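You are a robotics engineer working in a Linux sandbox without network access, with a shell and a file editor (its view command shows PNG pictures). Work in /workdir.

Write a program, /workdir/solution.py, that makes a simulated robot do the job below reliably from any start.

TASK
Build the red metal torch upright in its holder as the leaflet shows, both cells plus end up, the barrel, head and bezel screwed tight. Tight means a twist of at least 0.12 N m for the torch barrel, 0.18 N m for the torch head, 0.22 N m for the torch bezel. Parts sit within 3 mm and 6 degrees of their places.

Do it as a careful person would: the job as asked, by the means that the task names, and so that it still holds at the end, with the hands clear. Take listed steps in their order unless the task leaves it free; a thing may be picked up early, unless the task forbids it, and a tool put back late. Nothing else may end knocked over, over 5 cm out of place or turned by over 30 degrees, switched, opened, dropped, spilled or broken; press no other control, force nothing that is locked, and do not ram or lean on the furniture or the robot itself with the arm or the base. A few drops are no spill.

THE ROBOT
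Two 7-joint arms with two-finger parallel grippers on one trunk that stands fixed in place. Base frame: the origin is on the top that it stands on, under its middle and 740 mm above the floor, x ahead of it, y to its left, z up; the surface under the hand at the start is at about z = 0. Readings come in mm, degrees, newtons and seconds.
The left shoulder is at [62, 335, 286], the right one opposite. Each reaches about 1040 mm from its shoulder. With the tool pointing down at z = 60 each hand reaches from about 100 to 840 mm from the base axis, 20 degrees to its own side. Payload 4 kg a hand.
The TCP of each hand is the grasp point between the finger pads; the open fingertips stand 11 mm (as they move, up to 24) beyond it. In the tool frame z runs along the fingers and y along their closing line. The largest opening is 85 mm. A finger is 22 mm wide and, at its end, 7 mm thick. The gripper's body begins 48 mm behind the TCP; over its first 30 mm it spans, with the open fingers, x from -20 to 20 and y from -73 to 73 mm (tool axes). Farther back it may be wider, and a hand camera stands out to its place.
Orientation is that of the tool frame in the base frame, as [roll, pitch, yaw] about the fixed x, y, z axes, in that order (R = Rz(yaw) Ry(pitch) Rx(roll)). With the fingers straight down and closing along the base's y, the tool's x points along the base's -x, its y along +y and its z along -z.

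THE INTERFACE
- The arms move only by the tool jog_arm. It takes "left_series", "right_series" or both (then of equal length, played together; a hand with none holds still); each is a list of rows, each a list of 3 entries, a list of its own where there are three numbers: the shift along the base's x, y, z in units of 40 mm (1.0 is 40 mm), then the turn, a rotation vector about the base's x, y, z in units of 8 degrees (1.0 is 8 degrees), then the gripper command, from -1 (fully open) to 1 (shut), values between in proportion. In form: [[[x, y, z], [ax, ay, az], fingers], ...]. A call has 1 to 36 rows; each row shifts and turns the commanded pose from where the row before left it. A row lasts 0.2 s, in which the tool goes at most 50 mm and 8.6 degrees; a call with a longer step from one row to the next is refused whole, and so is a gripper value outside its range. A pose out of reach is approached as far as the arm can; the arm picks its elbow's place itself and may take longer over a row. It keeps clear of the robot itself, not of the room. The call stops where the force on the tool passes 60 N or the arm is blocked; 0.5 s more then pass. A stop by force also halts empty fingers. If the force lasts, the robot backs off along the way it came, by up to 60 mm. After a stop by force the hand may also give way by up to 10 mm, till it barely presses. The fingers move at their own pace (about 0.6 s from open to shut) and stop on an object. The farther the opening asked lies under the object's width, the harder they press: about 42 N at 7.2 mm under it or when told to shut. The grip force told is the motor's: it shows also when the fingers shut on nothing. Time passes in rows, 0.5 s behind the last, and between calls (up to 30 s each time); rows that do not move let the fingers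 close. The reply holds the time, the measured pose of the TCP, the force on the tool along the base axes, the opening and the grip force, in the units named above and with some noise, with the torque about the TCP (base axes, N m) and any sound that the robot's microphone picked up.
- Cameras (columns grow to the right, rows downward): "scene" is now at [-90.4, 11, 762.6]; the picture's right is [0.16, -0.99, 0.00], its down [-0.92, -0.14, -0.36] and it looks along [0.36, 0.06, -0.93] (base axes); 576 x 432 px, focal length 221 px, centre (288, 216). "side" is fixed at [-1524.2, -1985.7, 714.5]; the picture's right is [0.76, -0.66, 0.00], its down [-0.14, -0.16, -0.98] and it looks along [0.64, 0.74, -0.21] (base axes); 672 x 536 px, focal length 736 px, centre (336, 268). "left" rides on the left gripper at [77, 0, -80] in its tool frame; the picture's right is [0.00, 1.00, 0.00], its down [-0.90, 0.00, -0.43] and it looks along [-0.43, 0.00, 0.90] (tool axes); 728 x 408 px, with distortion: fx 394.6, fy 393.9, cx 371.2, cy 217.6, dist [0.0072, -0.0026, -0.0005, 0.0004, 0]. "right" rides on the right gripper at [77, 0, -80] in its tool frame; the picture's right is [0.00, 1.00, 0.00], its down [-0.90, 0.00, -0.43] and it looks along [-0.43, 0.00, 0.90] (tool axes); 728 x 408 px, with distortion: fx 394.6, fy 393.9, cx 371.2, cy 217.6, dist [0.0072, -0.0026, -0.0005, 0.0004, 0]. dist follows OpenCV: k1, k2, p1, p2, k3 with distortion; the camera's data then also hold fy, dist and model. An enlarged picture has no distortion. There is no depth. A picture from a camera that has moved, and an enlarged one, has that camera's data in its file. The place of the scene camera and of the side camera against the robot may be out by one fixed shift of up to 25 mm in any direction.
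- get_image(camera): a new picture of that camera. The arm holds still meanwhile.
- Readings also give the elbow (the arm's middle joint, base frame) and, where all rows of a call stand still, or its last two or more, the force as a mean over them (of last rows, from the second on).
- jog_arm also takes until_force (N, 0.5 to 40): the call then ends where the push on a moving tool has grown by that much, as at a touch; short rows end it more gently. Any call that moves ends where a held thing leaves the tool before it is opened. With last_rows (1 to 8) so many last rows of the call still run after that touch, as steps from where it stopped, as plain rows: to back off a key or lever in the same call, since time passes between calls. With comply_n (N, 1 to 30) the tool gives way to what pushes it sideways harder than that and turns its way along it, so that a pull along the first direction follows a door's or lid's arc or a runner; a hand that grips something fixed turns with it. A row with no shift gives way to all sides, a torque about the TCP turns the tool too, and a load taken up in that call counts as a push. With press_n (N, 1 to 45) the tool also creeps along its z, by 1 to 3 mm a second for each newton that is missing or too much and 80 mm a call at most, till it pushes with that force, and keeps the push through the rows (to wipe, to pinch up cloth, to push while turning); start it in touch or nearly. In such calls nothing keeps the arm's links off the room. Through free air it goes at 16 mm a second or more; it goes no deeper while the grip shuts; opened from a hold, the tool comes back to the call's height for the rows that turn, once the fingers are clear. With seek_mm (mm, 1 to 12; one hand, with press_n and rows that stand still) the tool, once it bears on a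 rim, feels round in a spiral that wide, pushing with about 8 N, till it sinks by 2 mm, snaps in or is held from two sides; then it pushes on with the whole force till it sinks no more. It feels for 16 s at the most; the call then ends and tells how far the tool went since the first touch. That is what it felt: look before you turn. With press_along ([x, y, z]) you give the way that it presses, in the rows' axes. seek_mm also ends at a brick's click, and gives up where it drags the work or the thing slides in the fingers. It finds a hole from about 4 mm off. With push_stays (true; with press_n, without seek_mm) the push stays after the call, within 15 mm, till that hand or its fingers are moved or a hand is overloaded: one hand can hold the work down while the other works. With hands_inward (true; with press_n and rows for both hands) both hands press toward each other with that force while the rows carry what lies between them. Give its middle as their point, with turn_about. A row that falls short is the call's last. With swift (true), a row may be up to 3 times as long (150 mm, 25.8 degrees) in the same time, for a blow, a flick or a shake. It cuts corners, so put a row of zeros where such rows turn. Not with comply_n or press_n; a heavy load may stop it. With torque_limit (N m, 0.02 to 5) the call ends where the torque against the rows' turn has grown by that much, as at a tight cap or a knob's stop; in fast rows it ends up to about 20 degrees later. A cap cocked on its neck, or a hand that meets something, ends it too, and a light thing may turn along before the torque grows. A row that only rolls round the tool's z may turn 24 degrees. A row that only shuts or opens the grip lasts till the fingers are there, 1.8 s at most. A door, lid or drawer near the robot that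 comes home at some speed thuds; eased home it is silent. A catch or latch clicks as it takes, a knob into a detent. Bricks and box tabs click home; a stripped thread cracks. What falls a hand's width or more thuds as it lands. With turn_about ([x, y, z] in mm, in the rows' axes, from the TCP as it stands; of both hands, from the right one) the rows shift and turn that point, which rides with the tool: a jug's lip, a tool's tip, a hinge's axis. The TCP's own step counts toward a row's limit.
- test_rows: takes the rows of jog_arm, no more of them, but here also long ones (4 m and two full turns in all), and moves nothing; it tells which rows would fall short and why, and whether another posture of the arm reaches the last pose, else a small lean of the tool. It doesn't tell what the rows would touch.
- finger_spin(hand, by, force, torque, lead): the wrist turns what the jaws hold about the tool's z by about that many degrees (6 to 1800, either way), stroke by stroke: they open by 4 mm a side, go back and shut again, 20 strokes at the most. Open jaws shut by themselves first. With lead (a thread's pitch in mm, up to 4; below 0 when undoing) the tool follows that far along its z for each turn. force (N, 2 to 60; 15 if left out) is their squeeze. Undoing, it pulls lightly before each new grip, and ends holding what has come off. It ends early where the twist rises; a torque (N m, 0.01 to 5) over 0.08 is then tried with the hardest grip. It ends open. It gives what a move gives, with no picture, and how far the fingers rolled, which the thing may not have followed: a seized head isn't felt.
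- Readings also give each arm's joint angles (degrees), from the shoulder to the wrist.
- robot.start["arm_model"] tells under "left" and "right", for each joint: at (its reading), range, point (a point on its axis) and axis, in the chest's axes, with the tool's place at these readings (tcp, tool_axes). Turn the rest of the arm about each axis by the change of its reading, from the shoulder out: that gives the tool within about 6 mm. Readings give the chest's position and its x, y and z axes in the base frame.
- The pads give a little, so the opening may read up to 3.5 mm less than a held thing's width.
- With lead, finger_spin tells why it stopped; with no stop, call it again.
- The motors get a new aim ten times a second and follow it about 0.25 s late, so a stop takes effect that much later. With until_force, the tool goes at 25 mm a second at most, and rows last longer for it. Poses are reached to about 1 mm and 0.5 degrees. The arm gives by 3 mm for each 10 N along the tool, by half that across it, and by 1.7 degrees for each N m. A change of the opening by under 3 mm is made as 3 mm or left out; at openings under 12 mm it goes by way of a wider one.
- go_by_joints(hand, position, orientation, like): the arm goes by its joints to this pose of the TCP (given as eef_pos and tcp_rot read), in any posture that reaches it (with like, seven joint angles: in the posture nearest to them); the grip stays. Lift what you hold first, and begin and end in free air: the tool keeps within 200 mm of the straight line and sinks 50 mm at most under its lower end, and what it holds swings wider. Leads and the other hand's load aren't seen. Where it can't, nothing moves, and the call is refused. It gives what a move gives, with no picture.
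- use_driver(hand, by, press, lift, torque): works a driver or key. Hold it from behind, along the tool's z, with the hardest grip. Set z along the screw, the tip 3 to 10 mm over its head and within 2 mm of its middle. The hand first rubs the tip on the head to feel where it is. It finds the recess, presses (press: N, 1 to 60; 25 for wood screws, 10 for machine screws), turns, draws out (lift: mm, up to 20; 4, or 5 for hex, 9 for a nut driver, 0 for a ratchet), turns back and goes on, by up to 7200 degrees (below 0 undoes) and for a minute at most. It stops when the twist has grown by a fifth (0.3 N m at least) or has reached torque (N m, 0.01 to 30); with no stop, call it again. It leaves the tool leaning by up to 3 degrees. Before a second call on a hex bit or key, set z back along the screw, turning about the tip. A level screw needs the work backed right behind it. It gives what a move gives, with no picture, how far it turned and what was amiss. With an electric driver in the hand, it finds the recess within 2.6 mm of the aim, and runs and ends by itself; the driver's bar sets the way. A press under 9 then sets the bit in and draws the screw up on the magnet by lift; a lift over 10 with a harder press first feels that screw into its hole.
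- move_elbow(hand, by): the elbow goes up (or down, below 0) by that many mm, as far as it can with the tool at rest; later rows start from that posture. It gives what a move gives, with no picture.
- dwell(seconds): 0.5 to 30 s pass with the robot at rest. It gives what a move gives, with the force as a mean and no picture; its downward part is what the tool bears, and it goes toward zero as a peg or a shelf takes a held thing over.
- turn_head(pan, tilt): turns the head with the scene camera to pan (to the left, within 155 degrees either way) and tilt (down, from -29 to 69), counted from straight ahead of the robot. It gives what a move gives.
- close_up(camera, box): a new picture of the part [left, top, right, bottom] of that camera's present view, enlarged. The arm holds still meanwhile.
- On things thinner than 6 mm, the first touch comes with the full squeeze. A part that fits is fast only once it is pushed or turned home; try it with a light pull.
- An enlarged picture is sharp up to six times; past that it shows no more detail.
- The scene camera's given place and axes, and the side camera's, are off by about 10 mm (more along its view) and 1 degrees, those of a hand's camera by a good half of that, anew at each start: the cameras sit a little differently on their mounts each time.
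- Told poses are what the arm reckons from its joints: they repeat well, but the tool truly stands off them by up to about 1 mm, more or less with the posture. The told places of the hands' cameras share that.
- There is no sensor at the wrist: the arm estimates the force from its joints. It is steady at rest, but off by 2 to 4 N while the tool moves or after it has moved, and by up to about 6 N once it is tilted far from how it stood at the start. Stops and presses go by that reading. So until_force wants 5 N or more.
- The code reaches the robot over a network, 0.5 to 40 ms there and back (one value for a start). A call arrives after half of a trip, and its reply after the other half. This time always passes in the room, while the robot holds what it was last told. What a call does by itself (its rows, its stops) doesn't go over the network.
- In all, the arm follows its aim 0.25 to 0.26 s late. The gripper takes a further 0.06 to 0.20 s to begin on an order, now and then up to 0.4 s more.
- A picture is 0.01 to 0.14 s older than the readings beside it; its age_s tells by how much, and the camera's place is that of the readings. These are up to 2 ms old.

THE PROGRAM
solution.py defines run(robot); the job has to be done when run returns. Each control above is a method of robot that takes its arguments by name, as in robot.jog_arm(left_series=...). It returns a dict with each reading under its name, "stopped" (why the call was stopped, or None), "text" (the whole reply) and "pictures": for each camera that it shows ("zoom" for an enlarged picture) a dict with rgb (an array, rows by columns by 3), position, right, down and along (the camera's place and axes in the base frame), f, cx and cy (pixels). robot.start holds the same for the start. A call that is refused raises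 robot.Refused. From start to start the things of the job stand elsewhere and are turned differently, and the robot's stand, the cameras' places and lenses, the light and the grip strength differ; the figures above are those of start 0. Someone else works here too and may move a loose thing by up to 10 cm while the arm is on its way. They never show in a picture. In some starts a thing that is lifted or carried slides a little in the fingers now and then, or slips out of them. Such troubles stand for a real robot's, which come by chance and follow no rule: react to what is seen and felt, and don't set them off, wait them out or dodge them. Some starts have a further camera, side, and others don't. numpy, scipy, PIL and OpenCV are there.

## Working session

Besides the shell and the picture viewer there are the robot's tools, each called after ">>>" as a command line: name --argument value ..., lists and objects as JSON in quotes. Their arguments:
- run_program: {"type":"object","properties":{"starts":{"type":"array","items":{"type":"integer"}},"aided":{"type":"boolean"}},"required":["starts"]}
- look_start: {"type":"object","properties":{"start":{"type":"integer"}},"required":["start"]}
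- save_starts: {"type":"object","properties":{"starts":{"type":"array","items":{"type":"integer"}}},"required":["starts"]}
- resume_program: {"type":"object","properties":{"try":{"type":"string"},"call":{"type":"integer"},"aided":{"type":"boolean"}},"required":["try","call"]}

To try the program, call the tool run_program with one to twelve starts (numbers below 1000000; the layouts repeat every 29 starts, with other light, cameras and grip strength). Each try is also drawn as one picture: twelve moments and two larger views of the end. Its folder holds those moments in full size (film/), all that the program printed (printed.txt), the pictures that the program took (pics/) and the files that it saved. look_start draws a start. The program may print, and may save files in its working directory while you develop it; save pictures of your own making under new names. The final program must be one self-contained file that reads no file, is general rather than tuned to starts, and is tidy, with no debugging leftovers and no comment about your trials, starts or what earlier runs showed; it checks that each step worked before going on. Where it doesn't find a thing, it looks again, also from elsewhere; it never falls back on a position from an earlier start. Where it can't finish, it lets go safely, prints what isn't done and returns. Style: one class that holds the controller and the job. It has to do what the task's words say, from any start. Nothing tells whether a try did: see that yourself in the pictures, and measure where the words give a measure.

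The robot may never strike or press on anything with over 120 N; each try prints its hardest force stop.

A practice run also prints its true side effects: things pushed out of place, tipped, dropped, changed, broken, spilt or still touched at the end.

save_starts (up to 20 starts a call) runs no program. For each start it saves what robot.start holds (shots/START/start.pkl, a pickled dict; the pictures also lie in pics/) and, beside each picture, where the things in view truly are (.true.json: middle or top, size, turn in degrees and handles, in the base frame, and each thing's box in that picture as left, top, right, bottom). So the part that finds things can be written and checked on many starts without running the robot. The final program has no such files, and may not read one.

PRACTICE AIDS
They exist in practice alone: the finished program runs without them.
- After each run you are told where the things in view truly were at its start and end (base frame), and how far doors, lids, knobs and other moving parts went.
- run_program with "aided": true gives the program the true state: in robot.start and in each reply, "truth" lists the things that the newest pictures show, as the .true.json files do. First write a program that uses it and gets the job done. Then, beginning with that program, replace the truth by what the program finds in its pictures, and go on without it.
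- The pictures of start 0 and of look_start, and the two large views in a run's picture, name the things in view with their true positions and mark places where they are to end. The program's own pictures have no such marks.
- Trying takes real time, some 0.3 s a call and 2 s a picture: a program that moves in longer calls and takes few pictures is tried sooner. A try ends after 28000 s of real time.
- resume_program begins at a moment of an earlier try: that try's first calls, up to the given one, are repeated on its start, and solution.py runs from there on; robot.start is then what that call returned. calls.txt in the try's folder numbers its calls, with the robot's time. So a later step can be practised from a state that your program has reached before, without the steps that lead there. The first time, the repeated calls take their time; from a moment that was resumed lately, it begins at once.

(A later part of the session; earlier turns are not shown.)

```bash
cd /workdir/dev; cat p5_man.py
```

```text
    # ------------------------------------------------------------ measuring

    def pictures_of(self, hand, thing, count):
        """Enlarged pictures of the thing from this many different sides."""
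        self.take_turn(hand)
        middle, radius = on_axis(thing, 0.6), (45 if thing.name == "holder" else span(thing.name)) + 8
        pictures, taken = [], []
        for tilts, distance in (((0, 30), (170, 230)), ((-30, 0), (150, 220)), ((10, 45), (130, 190)),
                                ((-30, 10), (130, 180)), ((-10, 30), (130, 300)))[:count]:
            q = self.vantages(hand, middle, radius, distance, tilts, 700)
            if not len(q):
                q = self.vantages(hand, middle, radius, (130, 300), (-30, 50), 1500)
            p, R, _, _ = forward(self.arms[hand], q)
            sides = np.hstack([R[:, :, 1], 2 * unit(p + R @ self.lens[hand].at - middle)])
            alike = (sides @ np.array(taken).T).max(1) if taken else 0
            order = np.argsort(alike + np.abs(q - self.joints(hand)).max(1) / 250)
            taken.append(sides[order[self.travel_to_any(hand, q[order])]])
            pictures.append(self.snap(hand, middle, radius + 10))
        return pictures

    def around(self, thing):
        """What may hide a part of the thing."""
        others = [other for other in self.things if other is not thing and np.linalg.norm(other.at - thing.at) < 200]
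        return others + [self.held(hand) for hand in HANDS if self.load[hand]]

    def calibrate(self, hand, holder):
        """Finds how the hand's camera really sits, from views of the holder from all round it."""
        pictures, others = self.pictures_of(hand, holder, 5), self.around(holder)

        def fitted(correction, guess, search):
            return [fit_edges(shifted_camera(picture.told, correction), guess, [8, 8, 3, 0.3, 0.3, 5], search, others=others)
                    for picture in pictures]

        fits = max((fitted(np.r_[0, 0, back, 0, 0, 0], spun(holder, spin), 14)
                    for back in range(-28, 29, 7) for spin in (-6, 0, 6)), key=lambda fs: sum(f.fit for f in fs))
        for search in (3, 1):
            sightings = [(picture.told, fit.match) for picture, fit in zip(pictures, fits) if fit.fit > 0.5]
            if len(sightings) < 3:
                raise Setback("the holder is not clear enough in the %s hand's pictures" % hand)
            self.correction[hand], found = adjust_views(holder, *doubts(holder, 10, 0.01, 0.01), sightings,
                                                        [5, 5, 9, 0.6, 0.6, 0.6])
            holder.at, holder.R = found.at, found.R
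            fits = fitted(self.correction[hand], holder, search)
        log('cal fits', np.array([f.fit for f in fits]))

    def held(self, hand):
        return out_of_frame(*self.pose(hand), self.load[hand])

    def measure(self, hand, thing, search, doubt=(5, 0.6, 0.01)):
        """The thing's pose as an enlarged picture from here shows it."""
        picture, others = self.snap(hand, on_axis(thing, 0.7), span(thing.name) + search + 3), self.around(thing)
        seen = best_fit(picture, thing, doubt, search, others)
        seen.likeness = likeness(picture, seen, self.tint[hand], others)
        log('   measure', thing.name, seen.at - thing.at, 'lean %.1f fit %.2f like %.2f' % (lean_of(seen), seen.fit, seen.likeness))
        keep(picture, [seen], others)
        return seen

    def study(self, thing, search=12):
        """The thing's pose, whatever its height and lean, from the hand that sees it from three sides."""
        for hand in sorted(HANDS, key=lambda h: self.parked(h) * 150 + abs(np.linalg.norm(self.arms[h].shoulder - thing.at) - 450)):
            try:
                pictures, others = self.pictures_of(hand, thing, 3), self.around(thing)
            except Setback as setback:
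                print(setback)
                continue
            seen = joint_fit(pictures, thing, search, others)
            seen.likeness = np.mean([likeness(picture, seen, self.tint[hand], others) for picture in pictures])
            log('   study', thing.name, seen.at, seen.at - thing.at, 'lean %.1f fit %.2f like %.2f' % (lean_of(seen), seen.fit, seen.likeness), truth_of(self, thing.name))
            for picture in pictures: keep(picture, [seen], others)  # dev
            return seen
        raise Setback("no hand gets a good view of the %s" % thing.name)

    def confirm(self, thing):
        """Studies a loose thing and keeps it in mind at its true pose, or forgets it if it is not there."""
        seen = self.study(thing)
        if convincing(seen):
            thing.at, thing.R, thing.studied = seen.at, seen.R, True
            if lean_of(seen) < 2.5:
                thing.R = Rotation.align_vectors(UP, seen.R[:, 2])[0].as_matrix() @ seen.R
        else:
            self.forget(thing)
        return convincing(seen)

    def loose_parts(self, name):
        return [thing for thing in self.named(name) if not any(thing is part for part in self.stack)]

    def forget(self, thing):
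        self.things = [other for other in self.things if other is not thing]
        self.last_seen[thing.name] = on_axis(thing, 0.5)

    def look_round(self, picture, lost=None):
        """Notes the parts that the picture shows in new places. A lost part may lie any way up."""
        tall = [filling(thing) + [0, 0, 0, 4] for thing in self.things if on_axis(thing, 1)[2] > 70]
        picture = changed(picture, screens=np.vstack([picture.screens, *tall]))
        for thing in self.plausible(spot_things(picture, AS_LAID_OUT + [(lost, lie) for lie in (90, 180) if lost])):
            if thing.fit > 0.6 and thing.name in GRIP_HEIGHT and not self.taken(thing):
                log('   new place', thing.name, thing.at, lean_of(thing), thing.fit)
                keep(picture, [thing])
                self.raise_onto_plate(thing)
                self.things.append(changed(thing, studied=False))

    def find(self, step):
        """A loose part for this step. If none is known, it is sought where it was last seen, on the torch and all over."""
        name = step.name

        def known():
            while self.loose_parts(name):
                thing = self.loose_parts(name)[0]
                if getattr(thing, "studied", upright(thing)) or self.confirm(thing):
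                    return True
            return False

        for radius in (140, 320, 2000, 2000):
            if known():
                break
            spots = BENCH[::8, ::8].reshape(-1, 3)
            spots = spots[self.on_bench(spots, 10) & (cylinder_distance(spots + 20 * UP, self.fixed) > 15)]
            away = np.linalg.norm((spots - self.last_seen.get(name, self.holder.at))[:, :2], axis=1)
            spots, wanted = spots[away < radius], np.exp(-away[away < radius] / 400)
            if radius > 320:
                self.things.append(changed(self.seat(step, step.rest), studied=False))
            for hand in sorted(HANDS, key=lambda h: np.linalg.norm(self.arms[h].shoulder - spots.mean(0))):
                pictures = self.cover(hand, spots, wanted, min(4, wanted.sum() / 12))
                while not known() and (picture := next(pictures, None)):
                    self.look_round(picture, name)
        if not known():
            raise Setback("the %s is nowhere to be seen" % name)
        return self.loose_parts(name)[0]

    # ------------------------------------------------------------ planning grips

    def descent_room(self, hand, q, low, R, hover, opening, touch, load):
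        """The room to spare as the hand goes from each posture to hover above low, and then straight down."""
        arm = self.arms[hand]
        spare, over = np.full(len(q), 1e3), low + hover[:, None] * UP
        start = forward(arm, np.nan_to_num(q))[0]
        for p, carrying in ((over, load), (low, None), ((low + over) / 2, None), ((start + over) / 2, load),
                            ((3 * low + over) / 4, None), ((start + 3 * over) / 4, load)):
            q = follow(arm, np.where(spare[:, None] > 0, q, np.nan), p, R)
            spare = np.minimum(spare, self.clearance(hand, q, opening, touch, carrying))
        return spare

    def approaches(self, hand, grip, thing, hovers, opening, touch, look=True):
        """Ways to bring the hand down to its grip on the thing, each from a posture that looks at it."""
        arm = self.arms[hand]
        sides, swivel, hover = grid(azimuths(thing, grip), (0, -25, 25, -50, 50), hovers)
        low, R = tool_poses(thing, grip, sides)
        load, heading = filling(into_frame(low[0], R[0], thing)), level_heading(R)
        high = low + (max(hovers) + 15) * UP
        eye = high + R @ self.lens[hand].at - on_axis(thing, 1 if upright(thing) else 0.5)
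        lean = np.degrees(np.arctan2((R[:, :, 2] * heading).sum(1), -R[:, 2, 2]))
        back = (eye * heading).sum(1) - eye[:, 2] * np.tan(np.radians(np.clip(0, 12 - lean, 20 - lean)))
        q = inverse(arm, high - look * np.clip(back, -60, 80)[:, None] * heading, R, swivel)
        spare = self.clearance(hand, q, opening, touch[:1], load) - 4
        keep = spare > 0
        q, low, R, swivel, hover, spare = (values[keep] for values in (q, low, R, swivel, hover, spare))
        if not len(q):
            return []
        spare = np.minimum(spare, self.descent_room(hand, q, low, R, hover, opening, touch, load))
        cost = (np.maximum(8 - spare, 0) * 4 + np.maximum(15 - joint_room(arm, q), 0) + np.abs(swivel) / 5
                + (max(hovers) - hover) / 4 + self.rng.random(len(q)) * 5 * min(self.setbacks, 6))
        return [Record(q=q[k], low=low[k], R=R[k], cost=cost[k], hover=hover[k], opening=opening)
                for k in np.flatnonzero(spare > 0)]

    def plan_carry(self, thing, goals, touch=()):
        """The best hand, grip and approaches to take the thing to one of the goals, on what is in touch or on the bench."""
        best, width, lifts = None, across(thing), (60,) if thing.at[2] > 4 and upright(thing) else (60, 20)
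        beside = [thing] + self.stack * int(apart(thing, self.holder) < 30)
        for grip in grips_on(thing):
            for hand in HANDS if best is None or grip.cost + 20 < best.cost else ():
                picks = next(filter(None, (self.approaches(hand, grip, thing, lifts, width + gap, beside)
                                           for gap in (14, 7))), [])
                for goal in goals if picks else ():
                    hover = max([on_axis(t, 1)[2] - goal.at[2] for t in touch], default=25) + 12
                    puts = self.approaches(hand, grip, goal, [hover], width + 7, [thing, *touch], bool(touch))
                    for pick in picks if puts else ():
                        costs = [put.cost + np.abs(put.q - pick.q).max() / 8 for put in puts]
                        cost = (grip.cost + pick.cost + min(costs) + np.abs(pick.q - self.joints(hand)).max() / 12
                                + 3 * (width + 14 - pick.opening) + getattr(goal, "cost", 0))
                        if best is None or cost < best.cost:
                            best = Record(cost=cost, hand=hand, grip=grip, pick=pick, beside=beside, goal=goal,
                                          puts=[puts[k] for k in np.argsort(costs)])
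                    if puts:
                        break
        return best

    def free_places(self, thing, room):
        """Places on the bench with this much room round them, well apart, the handiest for the work first."""
        places = BENCH[::4, ::4].reshape(-1, 3)
        places = places[self.on_bench(places, room + 30) & (places[:, 0] > 0) & (places[:, 0] < 440)]
        near = np.minimum(cylinder_distance(places + 5 * UP, self.solids([thing]) + self.fixed),
                          self.room_distance(places + 5 * UP) - 25)
        shoulders = np.array([arm.shoulder[:2] for arm in self.arms.values()])
        awkward = [np.maximum(np.abs(np.linalg.norm(points[..., None, :2] - shoulders, axis=-1) - 460) - 120, 0)
                   for points in (places, self.holder.at)]
        cost = ((awkward[0] + awkward[1]).min(1) + np.linalg.norm(places - self.holder.at, axis=1) / 5
                - np.minimum(near, room + 40) + np.maximum(150 - cylinder_distance(places, self.fixed), 0))
        chosen = []
        for place in places[near > room][np.argsort(cost[near > room])]:
            if len(chosen) < 8 and all(np.linalg.norm(place - other) > 70 for other in chosen):
                chosen.append(place)
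        return chosen

    def plan_halfway(self, thing, seat, touch):
        """A carry that leaves the thing on the bench where it is easier to take on from."""
        name, others = thing.name, self.things
        stands = [resting(name, 0, 0, place) for place in self.free_places(thing, RADIUS[name] + 25)]
        try:
            self.things = [other for other in others if other is not thing]
            stands = [stand for stand in stands if self.plan_carry(stand, [seat], touch)][:4]
        finally:
            self.things = others
        plan = self.plan_carry(thing, stands)
        if plan is None and not upright(thing):
            lies = [resting(name, 90, spin, place) for place in self.free_places(thing, span(name) + 15)[:3]
                    for spin in range(0, 360, 45)]
            plan = self.plan_carry(thing, [lie for lie in lies if self.plan_carry(lie, stands[:2])][:6])
        return plan
```

```bash
cd /workdir/dev; head -c 29000 p6_job.py
```

```text
    # ------------------------------------------------------------ taking and putting

    def settle(self, hand, p, R):
        """Moves straight to the pose and corrects what is left."""
        for _ in range(3):
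            if self.move(hand, p, R, 15):
                raise Setback("the %s hand was stopped on its way" % hand)
            at, frame = self.pose(hand)
            if np.linalg.norm(at - p) < 0.3 and Rotation.from_matrix(R @ frame.T).magnitude() < 0.004:
                return

    def lower(self, hand, height, force=6.0, step=1.0):
        """Goes straight down till the TCP is at this height or the hand meets something; returns whether it did."""
        for again in range(4):
            before = self.pose(hand)[0][2]
            n = int(np.ceil((before - height) / step))
            if n < 1 or not self.jog(hand, [((height - before) / n * UP, np.zeros(3))] * n, until_force=force):
                return False
            if (again and before - self.pose(hand)[0][2] < 1.5) or (self.load[hand] and not self.holding(hand)):
                break
            step = min(step, 1.0)
        return True

    def rise(self, hand, height):
        """Goes straight up till the TCP is at this height."""
        for _ in range(3):
            p = self.pose(hand)[0]
            if p[2] > height - 1 or not self.move(hand, np.r_[p[:2], height], step=12):
                return

    def load_balls(self, hand):
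        return filling(self.load[hand]) if self.load[hand] else None

    def holding(self, hand):
        return self.width(hand) > self.opening[hand] + 1.5

    def close_in(self, hand, thing, grip, way, touch):
        """Looks at the thing from this approach and brings the open fingers down round it; returns that pose."""
        self.take_turn(hand)
        self.set_fingers(hand, way.opening)
        self.travel(hand, way.q)
        seen = self.measure(hand, thing, 10 if upright(thing) else 4)
        self.look_round(self.snap(hand))
        if not convincing(seen):
            thing.studied = False
            raise Setback("the %s is not where it was" % thing.name)
        thing.at, thing.R = np.r_[seen.at[:2], thing.at[2]], seen.R
        places, frames = tool_poses(thing, grip, azimuths(thing, grip))
        k = np.argmax((frames * way.R).sum((1, 2)))
        if self.descent_room(hand, self.joints(hand)[None], places[[k]], frames[[k]], np.array([way.hover]),
                             way.opening, touch, None)[0] < -2:
            raise Setback("there is less room round the %s than it seemed" % thing.name)
        p, R = places[k], frames[k]
        self.settle(hand, p + way.hover * UP, R)
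        seen = self.measure(hand, thing, 3)
        if not convincing(seen) or apart(seen, thing) > 3:
            thing.studied = False
            raise Setback("the %s has moved" % thing.name)
        if self.lower(hand, p[2], 8, 3) and self.pose(hand)[0][2] > p[2] + 2:
            self.rise(hand, p[2] + way.hover)
            thing.studied = False
            raise Setback("the fingers met something on their way to the %s" % thing.name)
        self.settle(hand, p, R)
        return p, R

    def take(self, thing, plan):
        hand, way = plan.hand, plan.pick
        p, R = self.close_in(hand, thing, plan.grip, way, plan.beside)
        self.set_fingers(hand, grip_opening(thing.name))
        log('gripped', thing.name, rd(self, hand))
        if not WIDTH[thing.name] - 3.2 < self.width(hand) < across(thing) + 2:
            self.set_fingers(hand, way.opening)
            self.rise(hand, p[2] + way.hover)
            thing.studied = False
            raise Setback("the %s does not sit in the fingers as it should" % thing.name)
        self.forget(thing)
        self.load[hand] = changed(into_frame(p, R, thing), grip=plan.grip, width=self.width(hand), origin=thing)
        self.load[hand].image = self.view_load(hand, self.load[hand], 1.5)
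        self.rise(hand, p[2] + way.hover)
        self.check_load(hand)

    def view_load(self, hand, expected, search):
        """The held part in the tool's frame as the camera shows it, sought that far from its expected pose."""
        p, R = self.pose(hand)
        seen = out_of_frame(p, R, expected)
        picture = self.snap(hand, on_axis(seen, 0.7), min(span(seen.name), 60) + 8)
        for reach in (search, 0):
            seen = fit_edges(picture, seen, [1.5, 0.7, 1.5, 0.3, 1.5, 0.3], reach, R)
        keep(picture, [seen])
        seen = into_frame(p, R, seen)
        log('   in hand', seen.at - expected.at, Rotation.from_matrix(seen.R @ expected.R.T).as_rotvec(degrees=True), 'fit %.2f' % seen.fit, self.width(hand))
        return seen

    def check_load(self, hand):
        """Makes sure that the held part has not slid in the fingers."""
        load = self.load[hand]
        if not self.holding(hand):
            raise Setback("the %s has slipped out of the fingers" % load.name)
        seen = self.view_load(hand, load.image, 0)
        shift, sight = on_axis(seen, 1) - on_axis(load.image, 1), unit(on_axis(seen, 1) - self.lens[hand].at)
        if (abs(self.width(hand) - load.width) > 1.5 or seen.fit < 0.75 * load.image.fit
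                or np.linalg.norm(np.cross(shift, sight)) > 2 or abs(shift @ sight) > 6):
            raise Setback("the %s has slid in the fingers" % load.name)

    def aligned(self, hand, goal):
        """The tool pose nearest to the present one that has the held part at the goal."""
        R, local = self.pose(hand)[1], self.load[hand]
        spins = goal.R @ turns(UP, np.arange(0, 360, 60 if local.name == "cap" else 0.5)) @ local.R.T
        R = spins[np.argmax((spins * R).sum((1, 2)))]
        return goal.at - R @ local.at, R

    def let_go(self, hand, way, height):
        """Opens the fingers and rises to this height."""
        self.last_seen[self.load[hand].name] = on_axis(self.held(hand), 0.5)
        self.load[hand] = None
        self.set_fingers(hand, way.opening)
        self.rise(hand, height)

    def put_on_bench(self, hand, goal, ways, margin=6):
        """Sets the held part down by touch, from this margin above the goal."""
        way = ways[self.travel_to_any(hand, [way.q for way in ways])]
        if margin < 10:
            self.check_load(hand)
        p, R = self.aligned(hand, goal)
        self.settle(hand, p + max(way.hover, margin) * UP, R)
        self.lower(hand, p[2] + margin, 6, 3) or self.lower(hand, p[2] - 4)
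        log('set down', goal.name, self.held(hand).at, rd(self, hand))
        if self.holding(hand):
            self.things.insert(0, thing_at(goal.name, goal.at, goal.R))
        self.let_go(hand, way, p[2] + max(way.hover, 45))

    def aim(self, step, plan):
        """Brings the held part over the torch; returns that approach and the goal as the camera shows it from there."""
        hand, ways = plan.hand, plan.puts
        guide = next(part for part in self.stack if part.name == step.guide)
        for _ in range(3):
            way = ways[self.travel_to_any(hand, [way.q for way in ways])]
            self.check_load(hand)
            seen = self.measure(hand, guide, 3)
            if convincing(seen) and apart(seen, guide) < 4:
                return way, thing_at(step.name, np.r_[seen.at[:2], step.let_go], seen.R if step.name == "cap" else np.eye(3))
            ways = [other for other in ways if other.R[:, 1] @ way.R[:, 1] < 0.9] or ways
        self.doubt_top()
        raise Setback("the %s is not seen in its place" % guide.name)

    def put_in_place(self, step, plan):
        """Sets the held part on the torch and lets it go there; returns where it should then rest."""
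        hand, (way, goal) = plan.hand, self.aim(step, plan)
        p, R = self.aligned(hand, goal)

        def stuck():
            self.lower(hand, p[2] - 3)
            log('lowered', step.name, self.held(hand).at, rd(self, hand))
            return self.pose(hand)[0][2] > p[2] + 2.5 and self.holding(hand)

        try:
            self.settle(hand, p + way.hover * UP, R)
            self.check_load(hand)
            self.settle(hand, p + (way.hover - 8) * UP, R)
            if stuck():
                self.jog(hand, [(np.zeros(3), np.zeros(3))] * 3, press_n=8, seek_mm=3, press_along=[0, 0, -1])
                log('sought', note(_J.reply), self.held(hand).at, rd(self, hand))
                if stuck():
                    raise Setback("the %s does not go into its place" % step.name)
        except Setback:
            self.rise(hand, p[2] + way.hover)
            raise
        self.let_go(hand, way, p[2] + way.hover)
        part = changed(goal, at=np.r_[goal.at[:2], step.rest], studied=False)
        self.things.insert(0, part)
        self.travel(hand, way.q)
        return part

    def free_hand(self, hand):
        """Sets down what the hand still holds, where there is room."""
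        load, held = self.load[hand], self.held(hand)
        if not self.holding(hand):
            self.last_seen[load.name], self.load[hand] = on_axis(held, 0.5), None
            return
        places = sorted(self.free_places(held, span(load.name) + 20), key=lambda place: np.linalg.norm(place - held.at))
        goals = [resting(load.name, 0, 0, place) for place in places] + [load.origin]
        goals += [resting(load.name, 90, spin, place) for place in places for spin in range(0, 360, 45)]
        for goal in goals:
            ways = self.approaches(hand, load.grip, goal, [45], across(load.origin) + 7, [goal], False)
            if ways and apart(goal, self.holder) > 30:
                ways.sort(key=lambda way: way.cost + np.abs(way.q - self.joints(hand)).max() / 8)
                return self.put_on_bench(hand, goal, ways, 35)
        raise Setback("there is no room to set the %s down" % load.name)

    def free_hands(self):
        for hand in HANDS:
            if self.load[hand]:
                self.free_hand(hand)

    # ------------------------------------------------------------ screwing

    def swing(self, hand, q, thing, sign, opening):
        """How far the hand can swing round the upright thing from each posture, against the clock if sign is 1."""
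        arm, angle = self.arms[hand], np.zeros(len(q))
        p, R, _, _ = forward(arm, np.nan_to_num(q))
        for turn in turns(UP, sign * np.arange(10, 130, 10)):
            onward = follow(arm, q, thing.at + (p - thing.at) @ turn.T, turn @ R)
            clear = (self.clearance(hand, onward, opening, self.stack) > 0) & (np.abs(onward - q).max(1) < 25)
            q, angle = np.where(clear[:, None], onward, np.nan), angle + 10 * clear
        return angle

    def plan_strokes(self, thing):
        """The hand, grip and approach that leave most room to turn the thing."""
        plans, opening = [], WIDTH[thing.name] + 9
        for grip in grips_on(thing):
            for hand in HANDS if not plans or grip.cost < min(plan.cost for plan in plans) else ():
                ways = self.approaches(hand, grip, thing, [30], opening, self.stack[::-1])
                if ways:
                    q, low, R = (np.array([getattr(way, field) for way in ways]) for field in ("q", "low", "R"))
                    q = follow(self.arms[hand], q, low, R, 6)
                    room = np.minimum(sum(self.swing(hand, q, thing, sign, opening) for sign in (1, -1)), 180)
                    plans += [Record(hand=hand, grip=grip, way=way, room=angle, cost=grip.cost + way.cost + 6000 / angle - 33
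                                     + np.abs(way.q - self.joints(hand)).max() / 12)
                              for way, angle in zip(ways, room) if angle >= 20]
        if not plans:
            raise Setback("no hand has room to turn the %s" % thing.name)
        return min(plans, key=lambda plan: plan.cost)

    def turn_round(self, hand, thing, angle, lead=0.0, **options):
        """Turns the hand about the thing's axis, against the clock for a positive angle; returns how far it came."""
        (p, R), n = self.pose(hand), int(np.ceil(abs(angle) / 8))
        self.jog(hand, [(lead * angle / 360 / n * UP, angle / n * UP)] * n if n else [],
                 turn_about=((thing.at - p) * [1, 1, 0]).tolist(), **options)
        return Rotation.from_matrix(self.pose(hand)[1] @ R.T).as_rotvec(degrees=True)[2]

    def twist_on(self, hand, thing):
        """The torque (N m) on the hand about the thing's axis."""
        lever = (self.pose(hand)[0] - thing.at) / 1000
        return (self.state[hand + "_ft_torque"] + np.cross(lever, self.state[hand + "_wrist_force"]))[2]

    def stroke(self, plan, part, p, R):
        """Turns the part on by one stroke, from the grip p, R. Returns the twist that goes as the fingers open."""
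        hand, opening = plan.hand, plan.way.opening
        back, ahead = (self.swing(hand, self.joints(hand)[None], part, sign, opening)[0] for sign in (1, -1))
        angle = min(back + ahead, 120)
        if angle < 20:
            raise Setback("the arm has no room left to turn the %s" % part.name)
        self.turn_round(hand, part, min(back, angle - min(ahead, 120 if part.turned else 60)))
        frames = turns(UP, np.arange(360)) @ R
        turn = frames[np.argmax((frames * self.pose(hand)[1]).sum((1, 2)))] @ R.T
        self.settle(hand, part.at + turn @ (p - part.at) - min(part.turned * LEAD / 360, 3) * UP, turn @ R)
        self.set_fingers(hand, 0)
        shut = rd(self, hand)  # dev
        if abs(self.width(hand) - WIDTH[part.name]) > 3.2:
            raise Setback("the %s does not sit in the fingers as it should" % part.name)
        part.turned -= self.turn_round(hand, part, -angle, LEAD, torque_limit=part.twist + 0.3)
        held = self.twist_on(hand, part)
        before = rd(self, hand), _J.reply['stopped']  # dev
        self.set_fingers(hand, opening)
        log('stroke', back, angle, part.turned, 'twist', held - self.twist_on(hand, part), shut[-14:], before, truth_of(self, part.name))
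        return held - self.twist_on(hand, part)

    def screw(self, part):
        """Turns the part stroke by stroke till the twist on it has twice been well over what makes it tight."""
        plan, tight = self.plan_strokes(part), 0
        log('strokes', plan.hand, plan.grip.tilt, plan.room, plan.cost)
        try:
            p, R = self.close_in(plan.hand, part, plan.grip, plan.way, self.stack)
        except Setback:
            self.doubt_top()
            raise
        try:
            limit = max(part.turned, THREAD / LEAD * 360) + 900
            while tight < 2:
                if part.turned > limit:
                    raise Setback("the %s does not get tight" % part.name)
                tight += self.stroke(plan, part, p, R) > part.twist + 0.08
        finally:
            self.set_fingers(plan.hand, plan.way.opening)
            self.rise(plan.hand, p[2] + plan.way.hover)
        self.travel(plan.hand, plan.way.q)
        part.at, part.twist = part.at - THREAD * UP, 0
        seen = self.measure(plan.hand, part, 1.5, (1, 3, 3))
        log('home?', seen.at - part.at, lean_of(seen))

    # ------------------------------------------------------------ the job

    def seat(self, step, height):
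        return thing_at(step.name, self.holder.at + height * UP, self.holder.R)

    def doubt_top(self):
        """Counts the top part of the torch as loose again, to be studied, unless it is screwed on."""
        if self.stack[-1] is not self.holder and not self.stack[-1].turned:
            self.stack.pop().studied = False

    def make_room(self, thing):
        """Clears a loose part that stands near this one or near the holder out of the way."""
        def gap(other):
            return min(apart(other, thing), apart(other, self.holder))

        near = [other for name in GRIP_HEIGHT for other in self.loose_parts(name) if other is not thing]
        for other in sorted((other for other in near if gap(other) < 130), key=gap):
            if not self.confirm(other):
                return
            places = [resting(other.name, 0, 0, place) for place in self.free_places(other, RADIUS[other.name] + 25)]
            plan = self.plan_carry(other, [place for place in places if gap(place) > 130])
            if plan:
                self.take(other, plan)
                return self.put_on_bench(plan.hand, plan.goal, plan.puts)
        thing.studied = False
        raise Setback("no hand can take the %s to its place" % thing.name)

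    def advance(self, step):
        """Brings the step's part one move nearer to its place, and adds it to the torch once it is seen there."""
        thing, seat = self.find(step), self.seat(step, step.let_go)
        if not sits_at(thing, self.seat(step, step.rest)):
            plan = self.plan_carry(thing, [seat], self.stack) if upright(thing) else None
            plan = plan or self.plan_halfway(thing, seat, self.stack)
            if plan is None:
                return self.make_room(thing)
            log('plan', step.name, plan.hand, plan.grip.tilt, plan.grip.height, plan.cost, 'seat' if plan.goal is seat else plan.goal.at)
            self.take(thing, plan)
            if plan.goal is not seat:
                return self.put_on_bench(plan.hand, plan.goal, plan.puts)
            thing = self.put_in_place(step, plan)
            seen = self.measure(plan.hand, thing, 1.5, (1, 3, 3))
            log('in place?', step.name, seen.at - thing.at, truth_of(self, step.name))
            if not (convincing(seen) and sits_at(seen, thing)):
                if step.name == "cell" and not convincing(seen) and len(self.loose_parts("cell")) > 1:
                    self.forget(thing)
                return
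        thing.at, thing.R = self.holder.at + step.rest * UP, self.holder.R
        thing.twist, thing.turned = step.twist, 0
        self.stack.append(thing)

    def begin(self):
        self.find_room()
        for hand in HANDS:
            self.rise(hand, self.pose(hand)[0][2] + 90)

    def find_holder(self):
        """Looks over the bench, and finds by the holder how the hands' cameras sit."""
        self.survey()
        self.take_stock()
        if not self.named("holder"):
            raise Setback("the holder is nowhere to be seen")
        holder = self.named("holder")[0]
        for hand in HANDS[::-1]:
            self.calibrate(hand, holder)
            log('calibrated', hand, self.correction[hand], holder.at)
        self.take_stock()
        self.holder = changed(holder, twist=0)
        self.things = [thing for thing in self.things if thing.name != "holder"] + [self.holder]
        self.stack = [self.holder]

    def to_do(self):
        """What is not done yet."""
        jobs = ["screwing the %s tight" % part.name for part in self.stack if part.twist]
        return jobs + ["fitting the " + step.name for step in STEPS[max(len(self.stack) - 1, 0):]]

    def work(self):
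        """Does the next thing that is to be done, again and again; gives up after too many tries without headway."""
        tries, least = 0, np.inf
        while self.to_do() and tries < TRIES:
            try:
                self.free_hands()
                if not self.stack:
                    self.find_holder()
                elif self.stack[-1].twist:
                    self.screw(self.stack[-1])
                else:
                    self.advance(STEPS[len(self.stack) - 1])
            except Setback as setback:
                print(setback)
                self.setbacks += 1
            tries, left = tries + 1, len(self.to_do()) + len(STEPS) - len(self.stack)
            if left < least:
                tries, least, self.setbacks = 0, left, 0
            checkpoint(self, '%d' % _J.calls)

    def withdraw(self):
        """Sets down what is held and takes the hands away from the work."""
        for action in [self.free_hands] * 3 + [functools.partial(self.park, hand) for hand in HANDS]:
            try:
                action()
            except Setback as setback:
                print(setback)
```

```bash
cd /workdir/dev; cat x_dev.py x_run.py lib.py short.sh strokes.py; ls /workdir /workdir/runs 2>/dev/null | head -80
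```

```text
# ---- dev hooks
import pickle as _pk, time as _tm, traceback as _tb, zlib as _zl, base64 as _b64
np.set_printoptions(precision=2, suppress=True, linewidth=170)
_LOG = open('log.txt', 'w'); _J = Record(job=None, calls=0, kept=0)
def log(*a):
    _LOG.write('[%d %.0f] ' % (_J.calls, _J.job.state['clock'] if _J.job else 0) + ' '.join(('%.2f' % x if isinstance(x, float) else str(x)) for x in a) + '\n'); _LOG.flush()
_print = print
def print(*a):
    names = [n for n in GRIP_HEIGHT if ' %s ' % n in str(a[0]) + ' ']
    log('PRINT', *a, truth_of(_J.job, names[0]) if names else '')
def dump(name, obj):
    _pk.dump(obj, open(name + '.pkl', 'wb'))
def keep(picture, things, tag=()):
    _J.kept += 1
    dump('k%03d' % _J.kept, (picture, things, _J.calls, tag))
_call = TorchJob.call
def _counted(self, control, **a):
    _J.job = self; _J.calls += 1
    r = _call(self, control, **a); _J.reply = r
    if 'truth' in r: _J.truth = r['truth']
    odd = [l for l in r['text'].split('\n') if ('sound' in l or 'heard' in l or ('stopped' in l and 'as much as was asked' not in l))]
    if odd: log('!!', control, odd)
    return r
TorchJob.call = _counted
def checkpoint(j, label, **extra):
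    d = {k: v for k, v in vars(j).items() if k not in ('robot', 'views', 'last')}
    if j.bulk is None: return
    d['bulk'] = j.bulk <= -CELL; d['state'] = {k: v for k, v in j.state.items() if k != 'pictures'}
    d['lens'] = {h: changed(l, rgb=0 * l.rgb) for h, l in j.lens.items()}
    open('cp_%s.txt' % label, 'w').write('CHECKPOINT = %r\n' % _b64.b64encode(_zl.compress(_pk.dumps((d, extra, _J.calls)))))
    log('checkpoint', label)
def restore(robot):
    d, extra, _J.calls = _pk.loads(_zl.decompress(_b64.b64decode(CHECKPOINT)))
    j = TorchJob.__new__(TorchJob); vars(j).update(d); j.robot = robot; j.views = []; _J.job = j
    j.bulk = np.float32(ndimage.distance_transform_edt(~j.bulk, (CELL, CELL, 2 * CELL))) - CELL
    return j, Record(**extra)
SHORT={'barrel peg':'peg','led holder':'led','round cell':'cell','round lens':'lens','tail cap':'cap','torch barrel':'barrel','torch bezel':'bezel','torch head':'head','wide reflector':'reflector','holder':'holder'}
def from_truth(t):
    n=SHORT[t['name']]; c=np.array(t['centre'],float); R=turns(UP,t.get('yaw',0)+(30 if n=='cap' else 0))
    if t.get('tilt',0)>45:
        R=R@turns([0,1,0],t['tilt']); return Record(name=n,at=c-HEIGHT[n]/2*R[:,2],R=R)
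    return Record(name=n,at=c*[1,1,0]+UP*t['foot_top_z'][0],R=R)
def rd(j, h):
    s = j.state
    return 'p %s F %s T %s w %.1f g %.1f' % (np.array(s[h + '_eef_pos']), np.array(s[h + '_wrist_force']), np.array(s[h + '_ft_torque']), s[h + '_grip_width'], s[h + '_grasp_force'])
def note(r):
    return r['stopped'], [l for l in r['text'].split('\n') if not l.startswith(('left_', 'right_', 'chest', 'head', 'clock'))]
def truth_of(j, name):
    if 'truth' not in j.robot.start: return ''
    j.call('get_image', camera='scene')
    return [(t['centre'][:2], t['foot_top_z'][0], t['yaw'], t['tilt']) for t in _J.truth if SHORT.get(t['name']) == name]
def run(robot):
    try:
        if 'CHECKPOINT' in globals():
            j = restore(robot)[0]
        else:
            j = TorchJob(robot); j.begin()
        j.work(); j.withdraw()
        _print("Not done: " + ", ".join(j.to_do()) if j.to_do() else "The torch is built."); log('END', j.to_do())
    except Exception:
        log(_tb.format_exc())
import glob, pickle, sys, time
open('/tmp/all.py','w').write(''.join(open(f).read() for f in sorted(glob.glob('/workdir/dev/p[0-9]*.py'))))
exec(compile(open('/tmp/all.py').read(),'/tmp/all.py','exec'))
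sys.path.insert(0,'/workdir/dev'); import geo, os
if os.path.exists('/tmp/a.png'): os.remove('/tmp/a.png')
def log(*a): pass
def keep(*a): pass
np.set_printoptions(precision=2, suppress=True, linewidth=170)
def corrected(told,c): return Record(**{**vars(told),'told':told,'at':told.at+told.axes@c[:3],'axes':told.axes@Rotation.from_rotvec(c[3:],degrees=True).as_matrix()})
def recorrect(p,c):
    q=Record(**vars(p)); k=corrected(p.told,np.array(c,float)); q.at=k.at;q.axes=k.axes; return q
def back(p,uv,z):
    d=np.c_[(uv-p.centre)/p.focal,np.ones(len(uv))]@p.axes.T
    return p.at+d*((z-p.at[2])/d[:,2:])
def hcat(ims,f,cols=None):
    cols=cols or len(ims); H=max(i.shape[0] for i in ims);W=max(i.shape[1] for i in ims)
    ims=[np.pad(i,((0,H-i.shape[0]+2),(0,W-i.shape[1]+2),(0,0))) for i in ims]
    while len(ims)%cols: ims.append(ims[0]*0)
    cv2.imwrite(f,np.vstack([np.hstack(ims[k:k+cols]) for k in range(0,len(ims),cols)])[:,:,::-1])
def plane(p,O,U,V,ur,vr,s,g=5,gamma=.6):
    O,U,V=map(lambda a:np.array(a,float),(O,U,V))
    u,v=np.meshgrid(np.arange(ur[0],ur[1],s),np.arange(vr[1],vr[0],-s))
    im=sample(p.rgb,project(p,O+u[...,None]*U+v[...,None]*V))
    im=(255*(im/255.)**gamma).astype(np.uint8); ov=im.copy()
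    for a in np.arange(np.ceil(ur[0]/g)*g,ur[1],g): x=int(round((a-ur[0])/s)); cv2.line(ov,(x,0),(x,im.shape[0]),(255,0,255),1)
    for a in np.arange(np.ceil(vr[0]/g)*g,vr[1],g): y=int(round((vr[1]-a)/s)); cv2.line(ov,(0,y),(im.shape[1],y),(255,0,255),1)
    im=cv2.addWeighted(im,.7,ov,.3,0)
    for a in np.arange(np.ceil(ur[0]/g/2)*g*2,ur[1],g*2): cv2.putText(im,'%d'%a,(int((a-ur[0])/s)-8,10),0,.35,(255,255,0))
    for a in np.arange(np.ceil(vr[0]/g/2)*g*2,vr[1],g*2): cv2.putText(im,'%d'%a,(0,int((vr[1]-a)/s)+3),0,.35,(255,255,0))
    return im
SHORT={'barrel peg':'peg','led holder':'led','round cell':'cell','round lens':'lens','tail cap':'cap','torch barrel':'barrel','torch bezel':'bezel','torch head':'head','wide reflector':'reflector','holder':'holder'}
def from_truth(t,name=None):
    n=SHORT[name or t['name']]; c=np.array(t['centre'],float); R=turns(UP,t.get('yaw',0)+(30 if n=='cap' else 0))
    R2=R@turns([0,1,0],t.get('tilt',0))
    if t.get('tilt',0)>45: return Record(name=n,at=c-HEIGHT[n]/2*R2[:,2],R=R2)
    return Record(name=n,at=c*[1,1,0]+(UP*8 if n=='barrel' else 0),R=R)
def overlay(p,things,crop=True,size=400,others=()):
    im=(255*(p.rgb/255.)**.7).astype(np.uint8); U=[]
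    for t in things:
        P,_=edges(t,p,others); uv=project(p,P@t.R.T+t.at); U.append(uv)
    if crop:
        uv=np.vstack(U); c=(uv.max(0)+uv.min(0))/2; s=size/((uv.max(0)-uv.min(0)).max()*1.25)
        im=cv2.warpAffine(im,np.c_[s*np.eye(2),size/2-s*c],(size,size),flags=cv2.INTER_CUBIC); U=[s*(u-c)+size/2 for u in U]
    for uv in U:
        for u,v in uv: cv2.circle(im,(int(u*16),int(v*16)),14,(255,0,255),-1,cv2.LINE_AA,4)
    if things and hasattr(things[0],'fit'): cv2.putText(im,'%s %.2f'%(things[0].name,things[0].fit),(3,14),0,.5,(255,255,0))
    return im
DATA={9:'008_start9',14:'007_start14',8:'007_start8',2:'007_start2',**{s:'010_start%d'%s for s in (0,3,11,15,17,21,23,27)}}
def views(s):
    v=pickle.load(open(f'/workdir/runs/{DATA[s]}/views.pkl','rb')); return v if isinstance(v,list) else v[0]
def true_things(s):
    T=[from_truth(t) for t in geo.truth(s) if t['name'] in SHORT]
    sh={8:400,17:600,27:300,15:50,12:400,26:400}
    return T
HOLDER={9:(175,-20),14:(175,-320),8:(175,380),2:(175,-20),0:(175,-20),3:(175,-20),11:(175,-20),15:(175,30),17:(175,580),21:(125,20),23:(175,-320),27:(175,280)}
def true_things(s):
    return [from_truth(t) for t in geo.truth(s) if t['name'] in SHORT]+[thing_at('holder',(*HOLDER[s],0))]
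def show(p,found):
    im=p.rgb.copy()
    for t in found:
        P,_=edges(t,p); uv=project(p,P@t.R.T+t.at)
        for u in uv[::3]: cv2.circle(im,tuple(int(a) for a in u),0,(255,0,255),-1)
        u=project(p,on_axis(t,1)); cv2.putText(im,'%s %.1f %d'%(t.name,t.fit,t.score/100),(int(u[0])+10,int(u[1])-16),0,.4,(255,255,0))
    return im
def job(s):
    j=TorchJob(Record(start=geo.start(s))); j.stood=np.vstack([j.robot_balls(h) for h in HANDS]+[[*MAST[2][:3],70]]); j.views=views(s); return j
def plan_view(j,T=()):
    H=((j.bulk<=-CELL)*(np.arange(j.bulk.shape[2])+1)).max(2)*8
    im=cv2.applyColorMap(np.uint8(H*.9),cv2.COLORMAP_JET)[:,:,::-1].copy(); im[H==0]=(30,90,60)
    for l in j.leaflets: im[leaflet_distance(BENCH+UP,l)<0]=200
    im[cylinder_distance(BENCH+UP*5,j.fixed)<0]=0
    im[cylinder_distance(BENCH+UP*6,j.solids())<0]=(255,255,0)
    px=lambda p:(int((p[1]+1000)/4),int((p[0]+360)/4))
    cv2.rectangle(im,px(j.room[0]),px(j.room[1]),(255,0,255)); return im[::-1,::-1].copy()
import zlib, base64
def rd(*a): return ''
def load_cp(f):
    g={}; exec(open(f).read(),g); d,extra,calls=pickle.loads(zlib.decompress(base64.b64decode(g['CHECKPOINT'])))
    j=TorchJob.__new__(TorchJob); vars(j).update(d); j.robot=None; j.views=[]
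    j.bulk=np.float32(ndimage.distance_transform_edt(~j.bulk,(CELL,CELL,2*CELL)))-CELL
    return j
def kept(run,ks=None,size=300,cols=5,name=None):
    ims=[]
    for f in sorted(glob.glob(glob.glob('/workdir/runs/%s*'%run)[0]+'/k*.pkl')):
        k=int(f[-7:-4]); p,T,c,tag=pickle.load(open(f,'rb'))
        if (ks is None or c in ks) and (name is None or T[0].name==name):
            im=overlay(p,T,size=size,others=tag); cv2.putText(im,'k%d call %d'%(k,c),(3,30),0,.5,(255,255,0)); ims.append(im)
    hcat(ims,'/tmp/a.png',min(cols,len(ims)))
def kload(run,call):
    for f in sorted(glob.glob(glob.glob('/workdir/runs/%s*'%run)[0]+'/k*.pkl')):
        p,T,c,tag=pickle.load(open(f,'rb'))
        if c==call: return p,T[0],tag
_idx={}
def kget(run,call):
    d=glob.glob('/workdir/runs/%s*'%run)[0]; fs=sorted(glob.glob(d+'/k*.pkl'),key=lambda f:int(f.split('/k')[-1][:-4]))
    lo,hi=0,len(fs)-1
    while lo<hi:
        mid=(lo+hi)//2
        if pickle.load(open(fs[mid],'rb'))[2]<call: lo=mid+1
        else: hi=mid
    p,T,c,tag=pickle.load(open(fs[lo],'rb')); return p,T[0],tag
def kshow(items,size=300,cols=4):
    ims=[]
    for run,call in items:
        p,t,tag=kget(run,call); im=overlay(p,[t],size=size,others=tag); cv2.putText(im,'%s@%d'%(run[-2:],call),(3,30),0,.5,(255,255,0)); ims.append(im)
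    hcat(ims,'/tmp/a.png',cols)
#!/bin/bash
# condensed log
grep -v "checkpoint\|in hand\|cal fits" $1/log.txt | sed -e "s/stopped in row \([0-9]*\) (\([a-z]*\) hand): the torque grew by the amount asked; the commanded pose is now the measured one/TQ\1/" -e 's/\.00 / /g' -e 's/  */ /g' | cut -c1-${2:-210}
import re, sys
for run in sys.argv[1:]:
    name, rows, first = None, [], None
    def flush():
        if rows: print(run[-7:], name, ' '.join(rows[:9]))
    for l in open(run + '/log.txt'):
        m = re.search(r'in place\? (\w+).*\(\[.*?\], ([-\d.]+), ([-\d.]+), (\d+)\)', l)
        if m and m.group(1) in ('barrel', 'head', 'bezel'):
            flush(); name, rows, first = m.group(1), [], float(m.group(3))
        m = re.search(r'strokes (\w+) (\S+)', l)
        if m: name += '/' + m.group(2) if name.count('/') < 1 else ''
        m = re.search(r'stroke \S+ \S+ (\S+) twist (\S+) .*?g (\S+) .*\(\[.*?\], ([-\d.]+), ([-\d.]+), (\d+)\)', l)
        if m and (float(m.group(1)) > 1000 or 'stopped' in l):
            rows.append('%d:%+d%s%s' % (float(m.group(1)), (first - float(m.group(5)) + 180) % 360 - 180, 'T' if 'torque grew' in l else '(%s)' % m.group(2), '' if m.group(6) == '0' else 'L' + m.group(6)))
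    flush()
/workdir:
__pycache__
all_starts.txt
dev
pics
runs
shots
solution.py
start0

/workdir/runs:
003_start0
004_start0
005_start0
006_start0
007_start14
007_start2
007_start8
008_start9
009_start0
010_start0
010_start11
010_start15
010_start17
010_start21
010_start23
010_start27
010_start3
011_start3
012_start3
013_start3
014_start3
015_start3
016_start3
017_start3
018_start0
019_start0
020_start0
020_start14
021_start30
021_start31
021_start32
021_start37
021_start41
021_start43
021_start44
021_start46
021_start50
021_start52
021_start55
021_start56
```

```bash
cd /workdir; python3 dev/strokes.py runs/021_* runs/020_*; nproc; free -g
```

```text
start30 barrel/0 1079:-3(0.33) 1091:-3T 1102:-5T 1112:-2T 1121:-3T 1130:-4T 1142:-3T 1151:-3T 1162:-2T
start30 head/0 1080:+2(0.18) 1104:+27T 1120:+28T 1142:+29T 1164:+30T 1187:+33T 1191:+28T 1207:+29T 1226:+32T
start31 barrel/0 1079:-3(0.18) 1097:-4T 1117:-2T 1138:+0T 1144:-3T 1156:-3T 1164:-4T 1177:-2T 1186:-3T
start32 barrel/0 1080:-8(0.10) 1104:-2T 1224:+2(0.20) 1244:+0T 1253:-3T 1297:-1T 1416:+2(0.36) 1535:+2(0.10) 1655:+2(0.14)
start32 head/0 1079:-1(0.08) 1123:+14T 1164:+15T 1173:+15T 1183:+16T 1193:+14T 1206:+15T 1215:+17T 1224:+15T
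start32 bezel/0 1080:-9(0.27) 1119:+13T 1238:+19(0.33) 1263:+15T 1280:+18T 1299:+18T 1320:+18T 1340:+18T 1359:+18T
start37 barrel/36 1081:+0(0.21) 1095:+0T 1101:-4T 1116:-2T 1126:-2T 1146:+0T 1152:-3T 1167:-1T 1185:+0T
start41 barrel/36 1080:+0(0.11) 1091:-1T 1211:+2(0.24) 1229:+1T 1236:-3T 1316:-1T 1352:+0T 1374:-1T 1443:-5T
start41 head/36 1079:-1(0.01) 1084:-2T 1094:-3T 1123:-1T 1144:-1T 1165:-2T 1170:-4T 1184:-4T 1195:-5T
start43 barrel/36 1082:-1(-0.04) 1112:-1T 1129:+0T 1145:+0T 1160:-1T 1280:+2(0.01) 1294:-1T 1311:-1T 1343:-2T
start43 head/36 1022:-60(-0.00) 1101:+15(0.32) 1109:+18T 1123:+17T 1133:+18T 1145:+19T 1154:+20T 1165:+20T 1183:+23T
start43 bezel/48 1080:-9(0.04) 1093:-10T 1123:+15T 1140:+13T 1154:+14T 1164:+14T 1176:+13T 1203:+18T 1218:+19T
start44 barrel/0 1079:-1(0.23) 1086:-3T 1098:-2T 1107:-3T 1119:-5T 1129:-5T 1139:-4T 1151:-4T 1170:-1T
start46 barrel/0 1080:-1(0.22) 1150:-1T 1163:-3T 1283:+3(0.27)
start46 head/0 1080:-6(0.10) 1103:+14T 1127:+15T 1150:+18T 1170:+18T 1174:+13T 1201:+18T 1205:+15T 1232:+18T
start50 barrel/0 1080:-2(0.11) 1088:-3T 1104:-3T 1125:-1T 1144:+1T 1155:-1T 1166:-2T 1177:-2T 1185:-4T
start52 barrel/36 1080:-5(0.08) 1103:+0T 1112:-1T 1120:-1T 1141:+2T 1261:+3(0.24) 1263:-4T 1382:+3(0.12) 1384:-3T
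start52 head/48 1080:+1(0.22) 1135:+15(-0.12)L11
start55 barrel/36 1080:-1(0.18) 1089:-2T 1100:-3T 1112:-4T 1121:-3T 1130:-2T 1142:-4T 1153:-2T 1184:+0T
start56 barrel/36 1080:-1(0.22) 1092:-2T 1134:-2T 1200:-3T 1300:+1T 1320:+1T 1333:-1T 1443:-2T 1563:+3(0.21)
2
               total        used        free      shared  buff/cache   available
Mem:               3           0           3           0           0           3
Swap:              0           0           0
```

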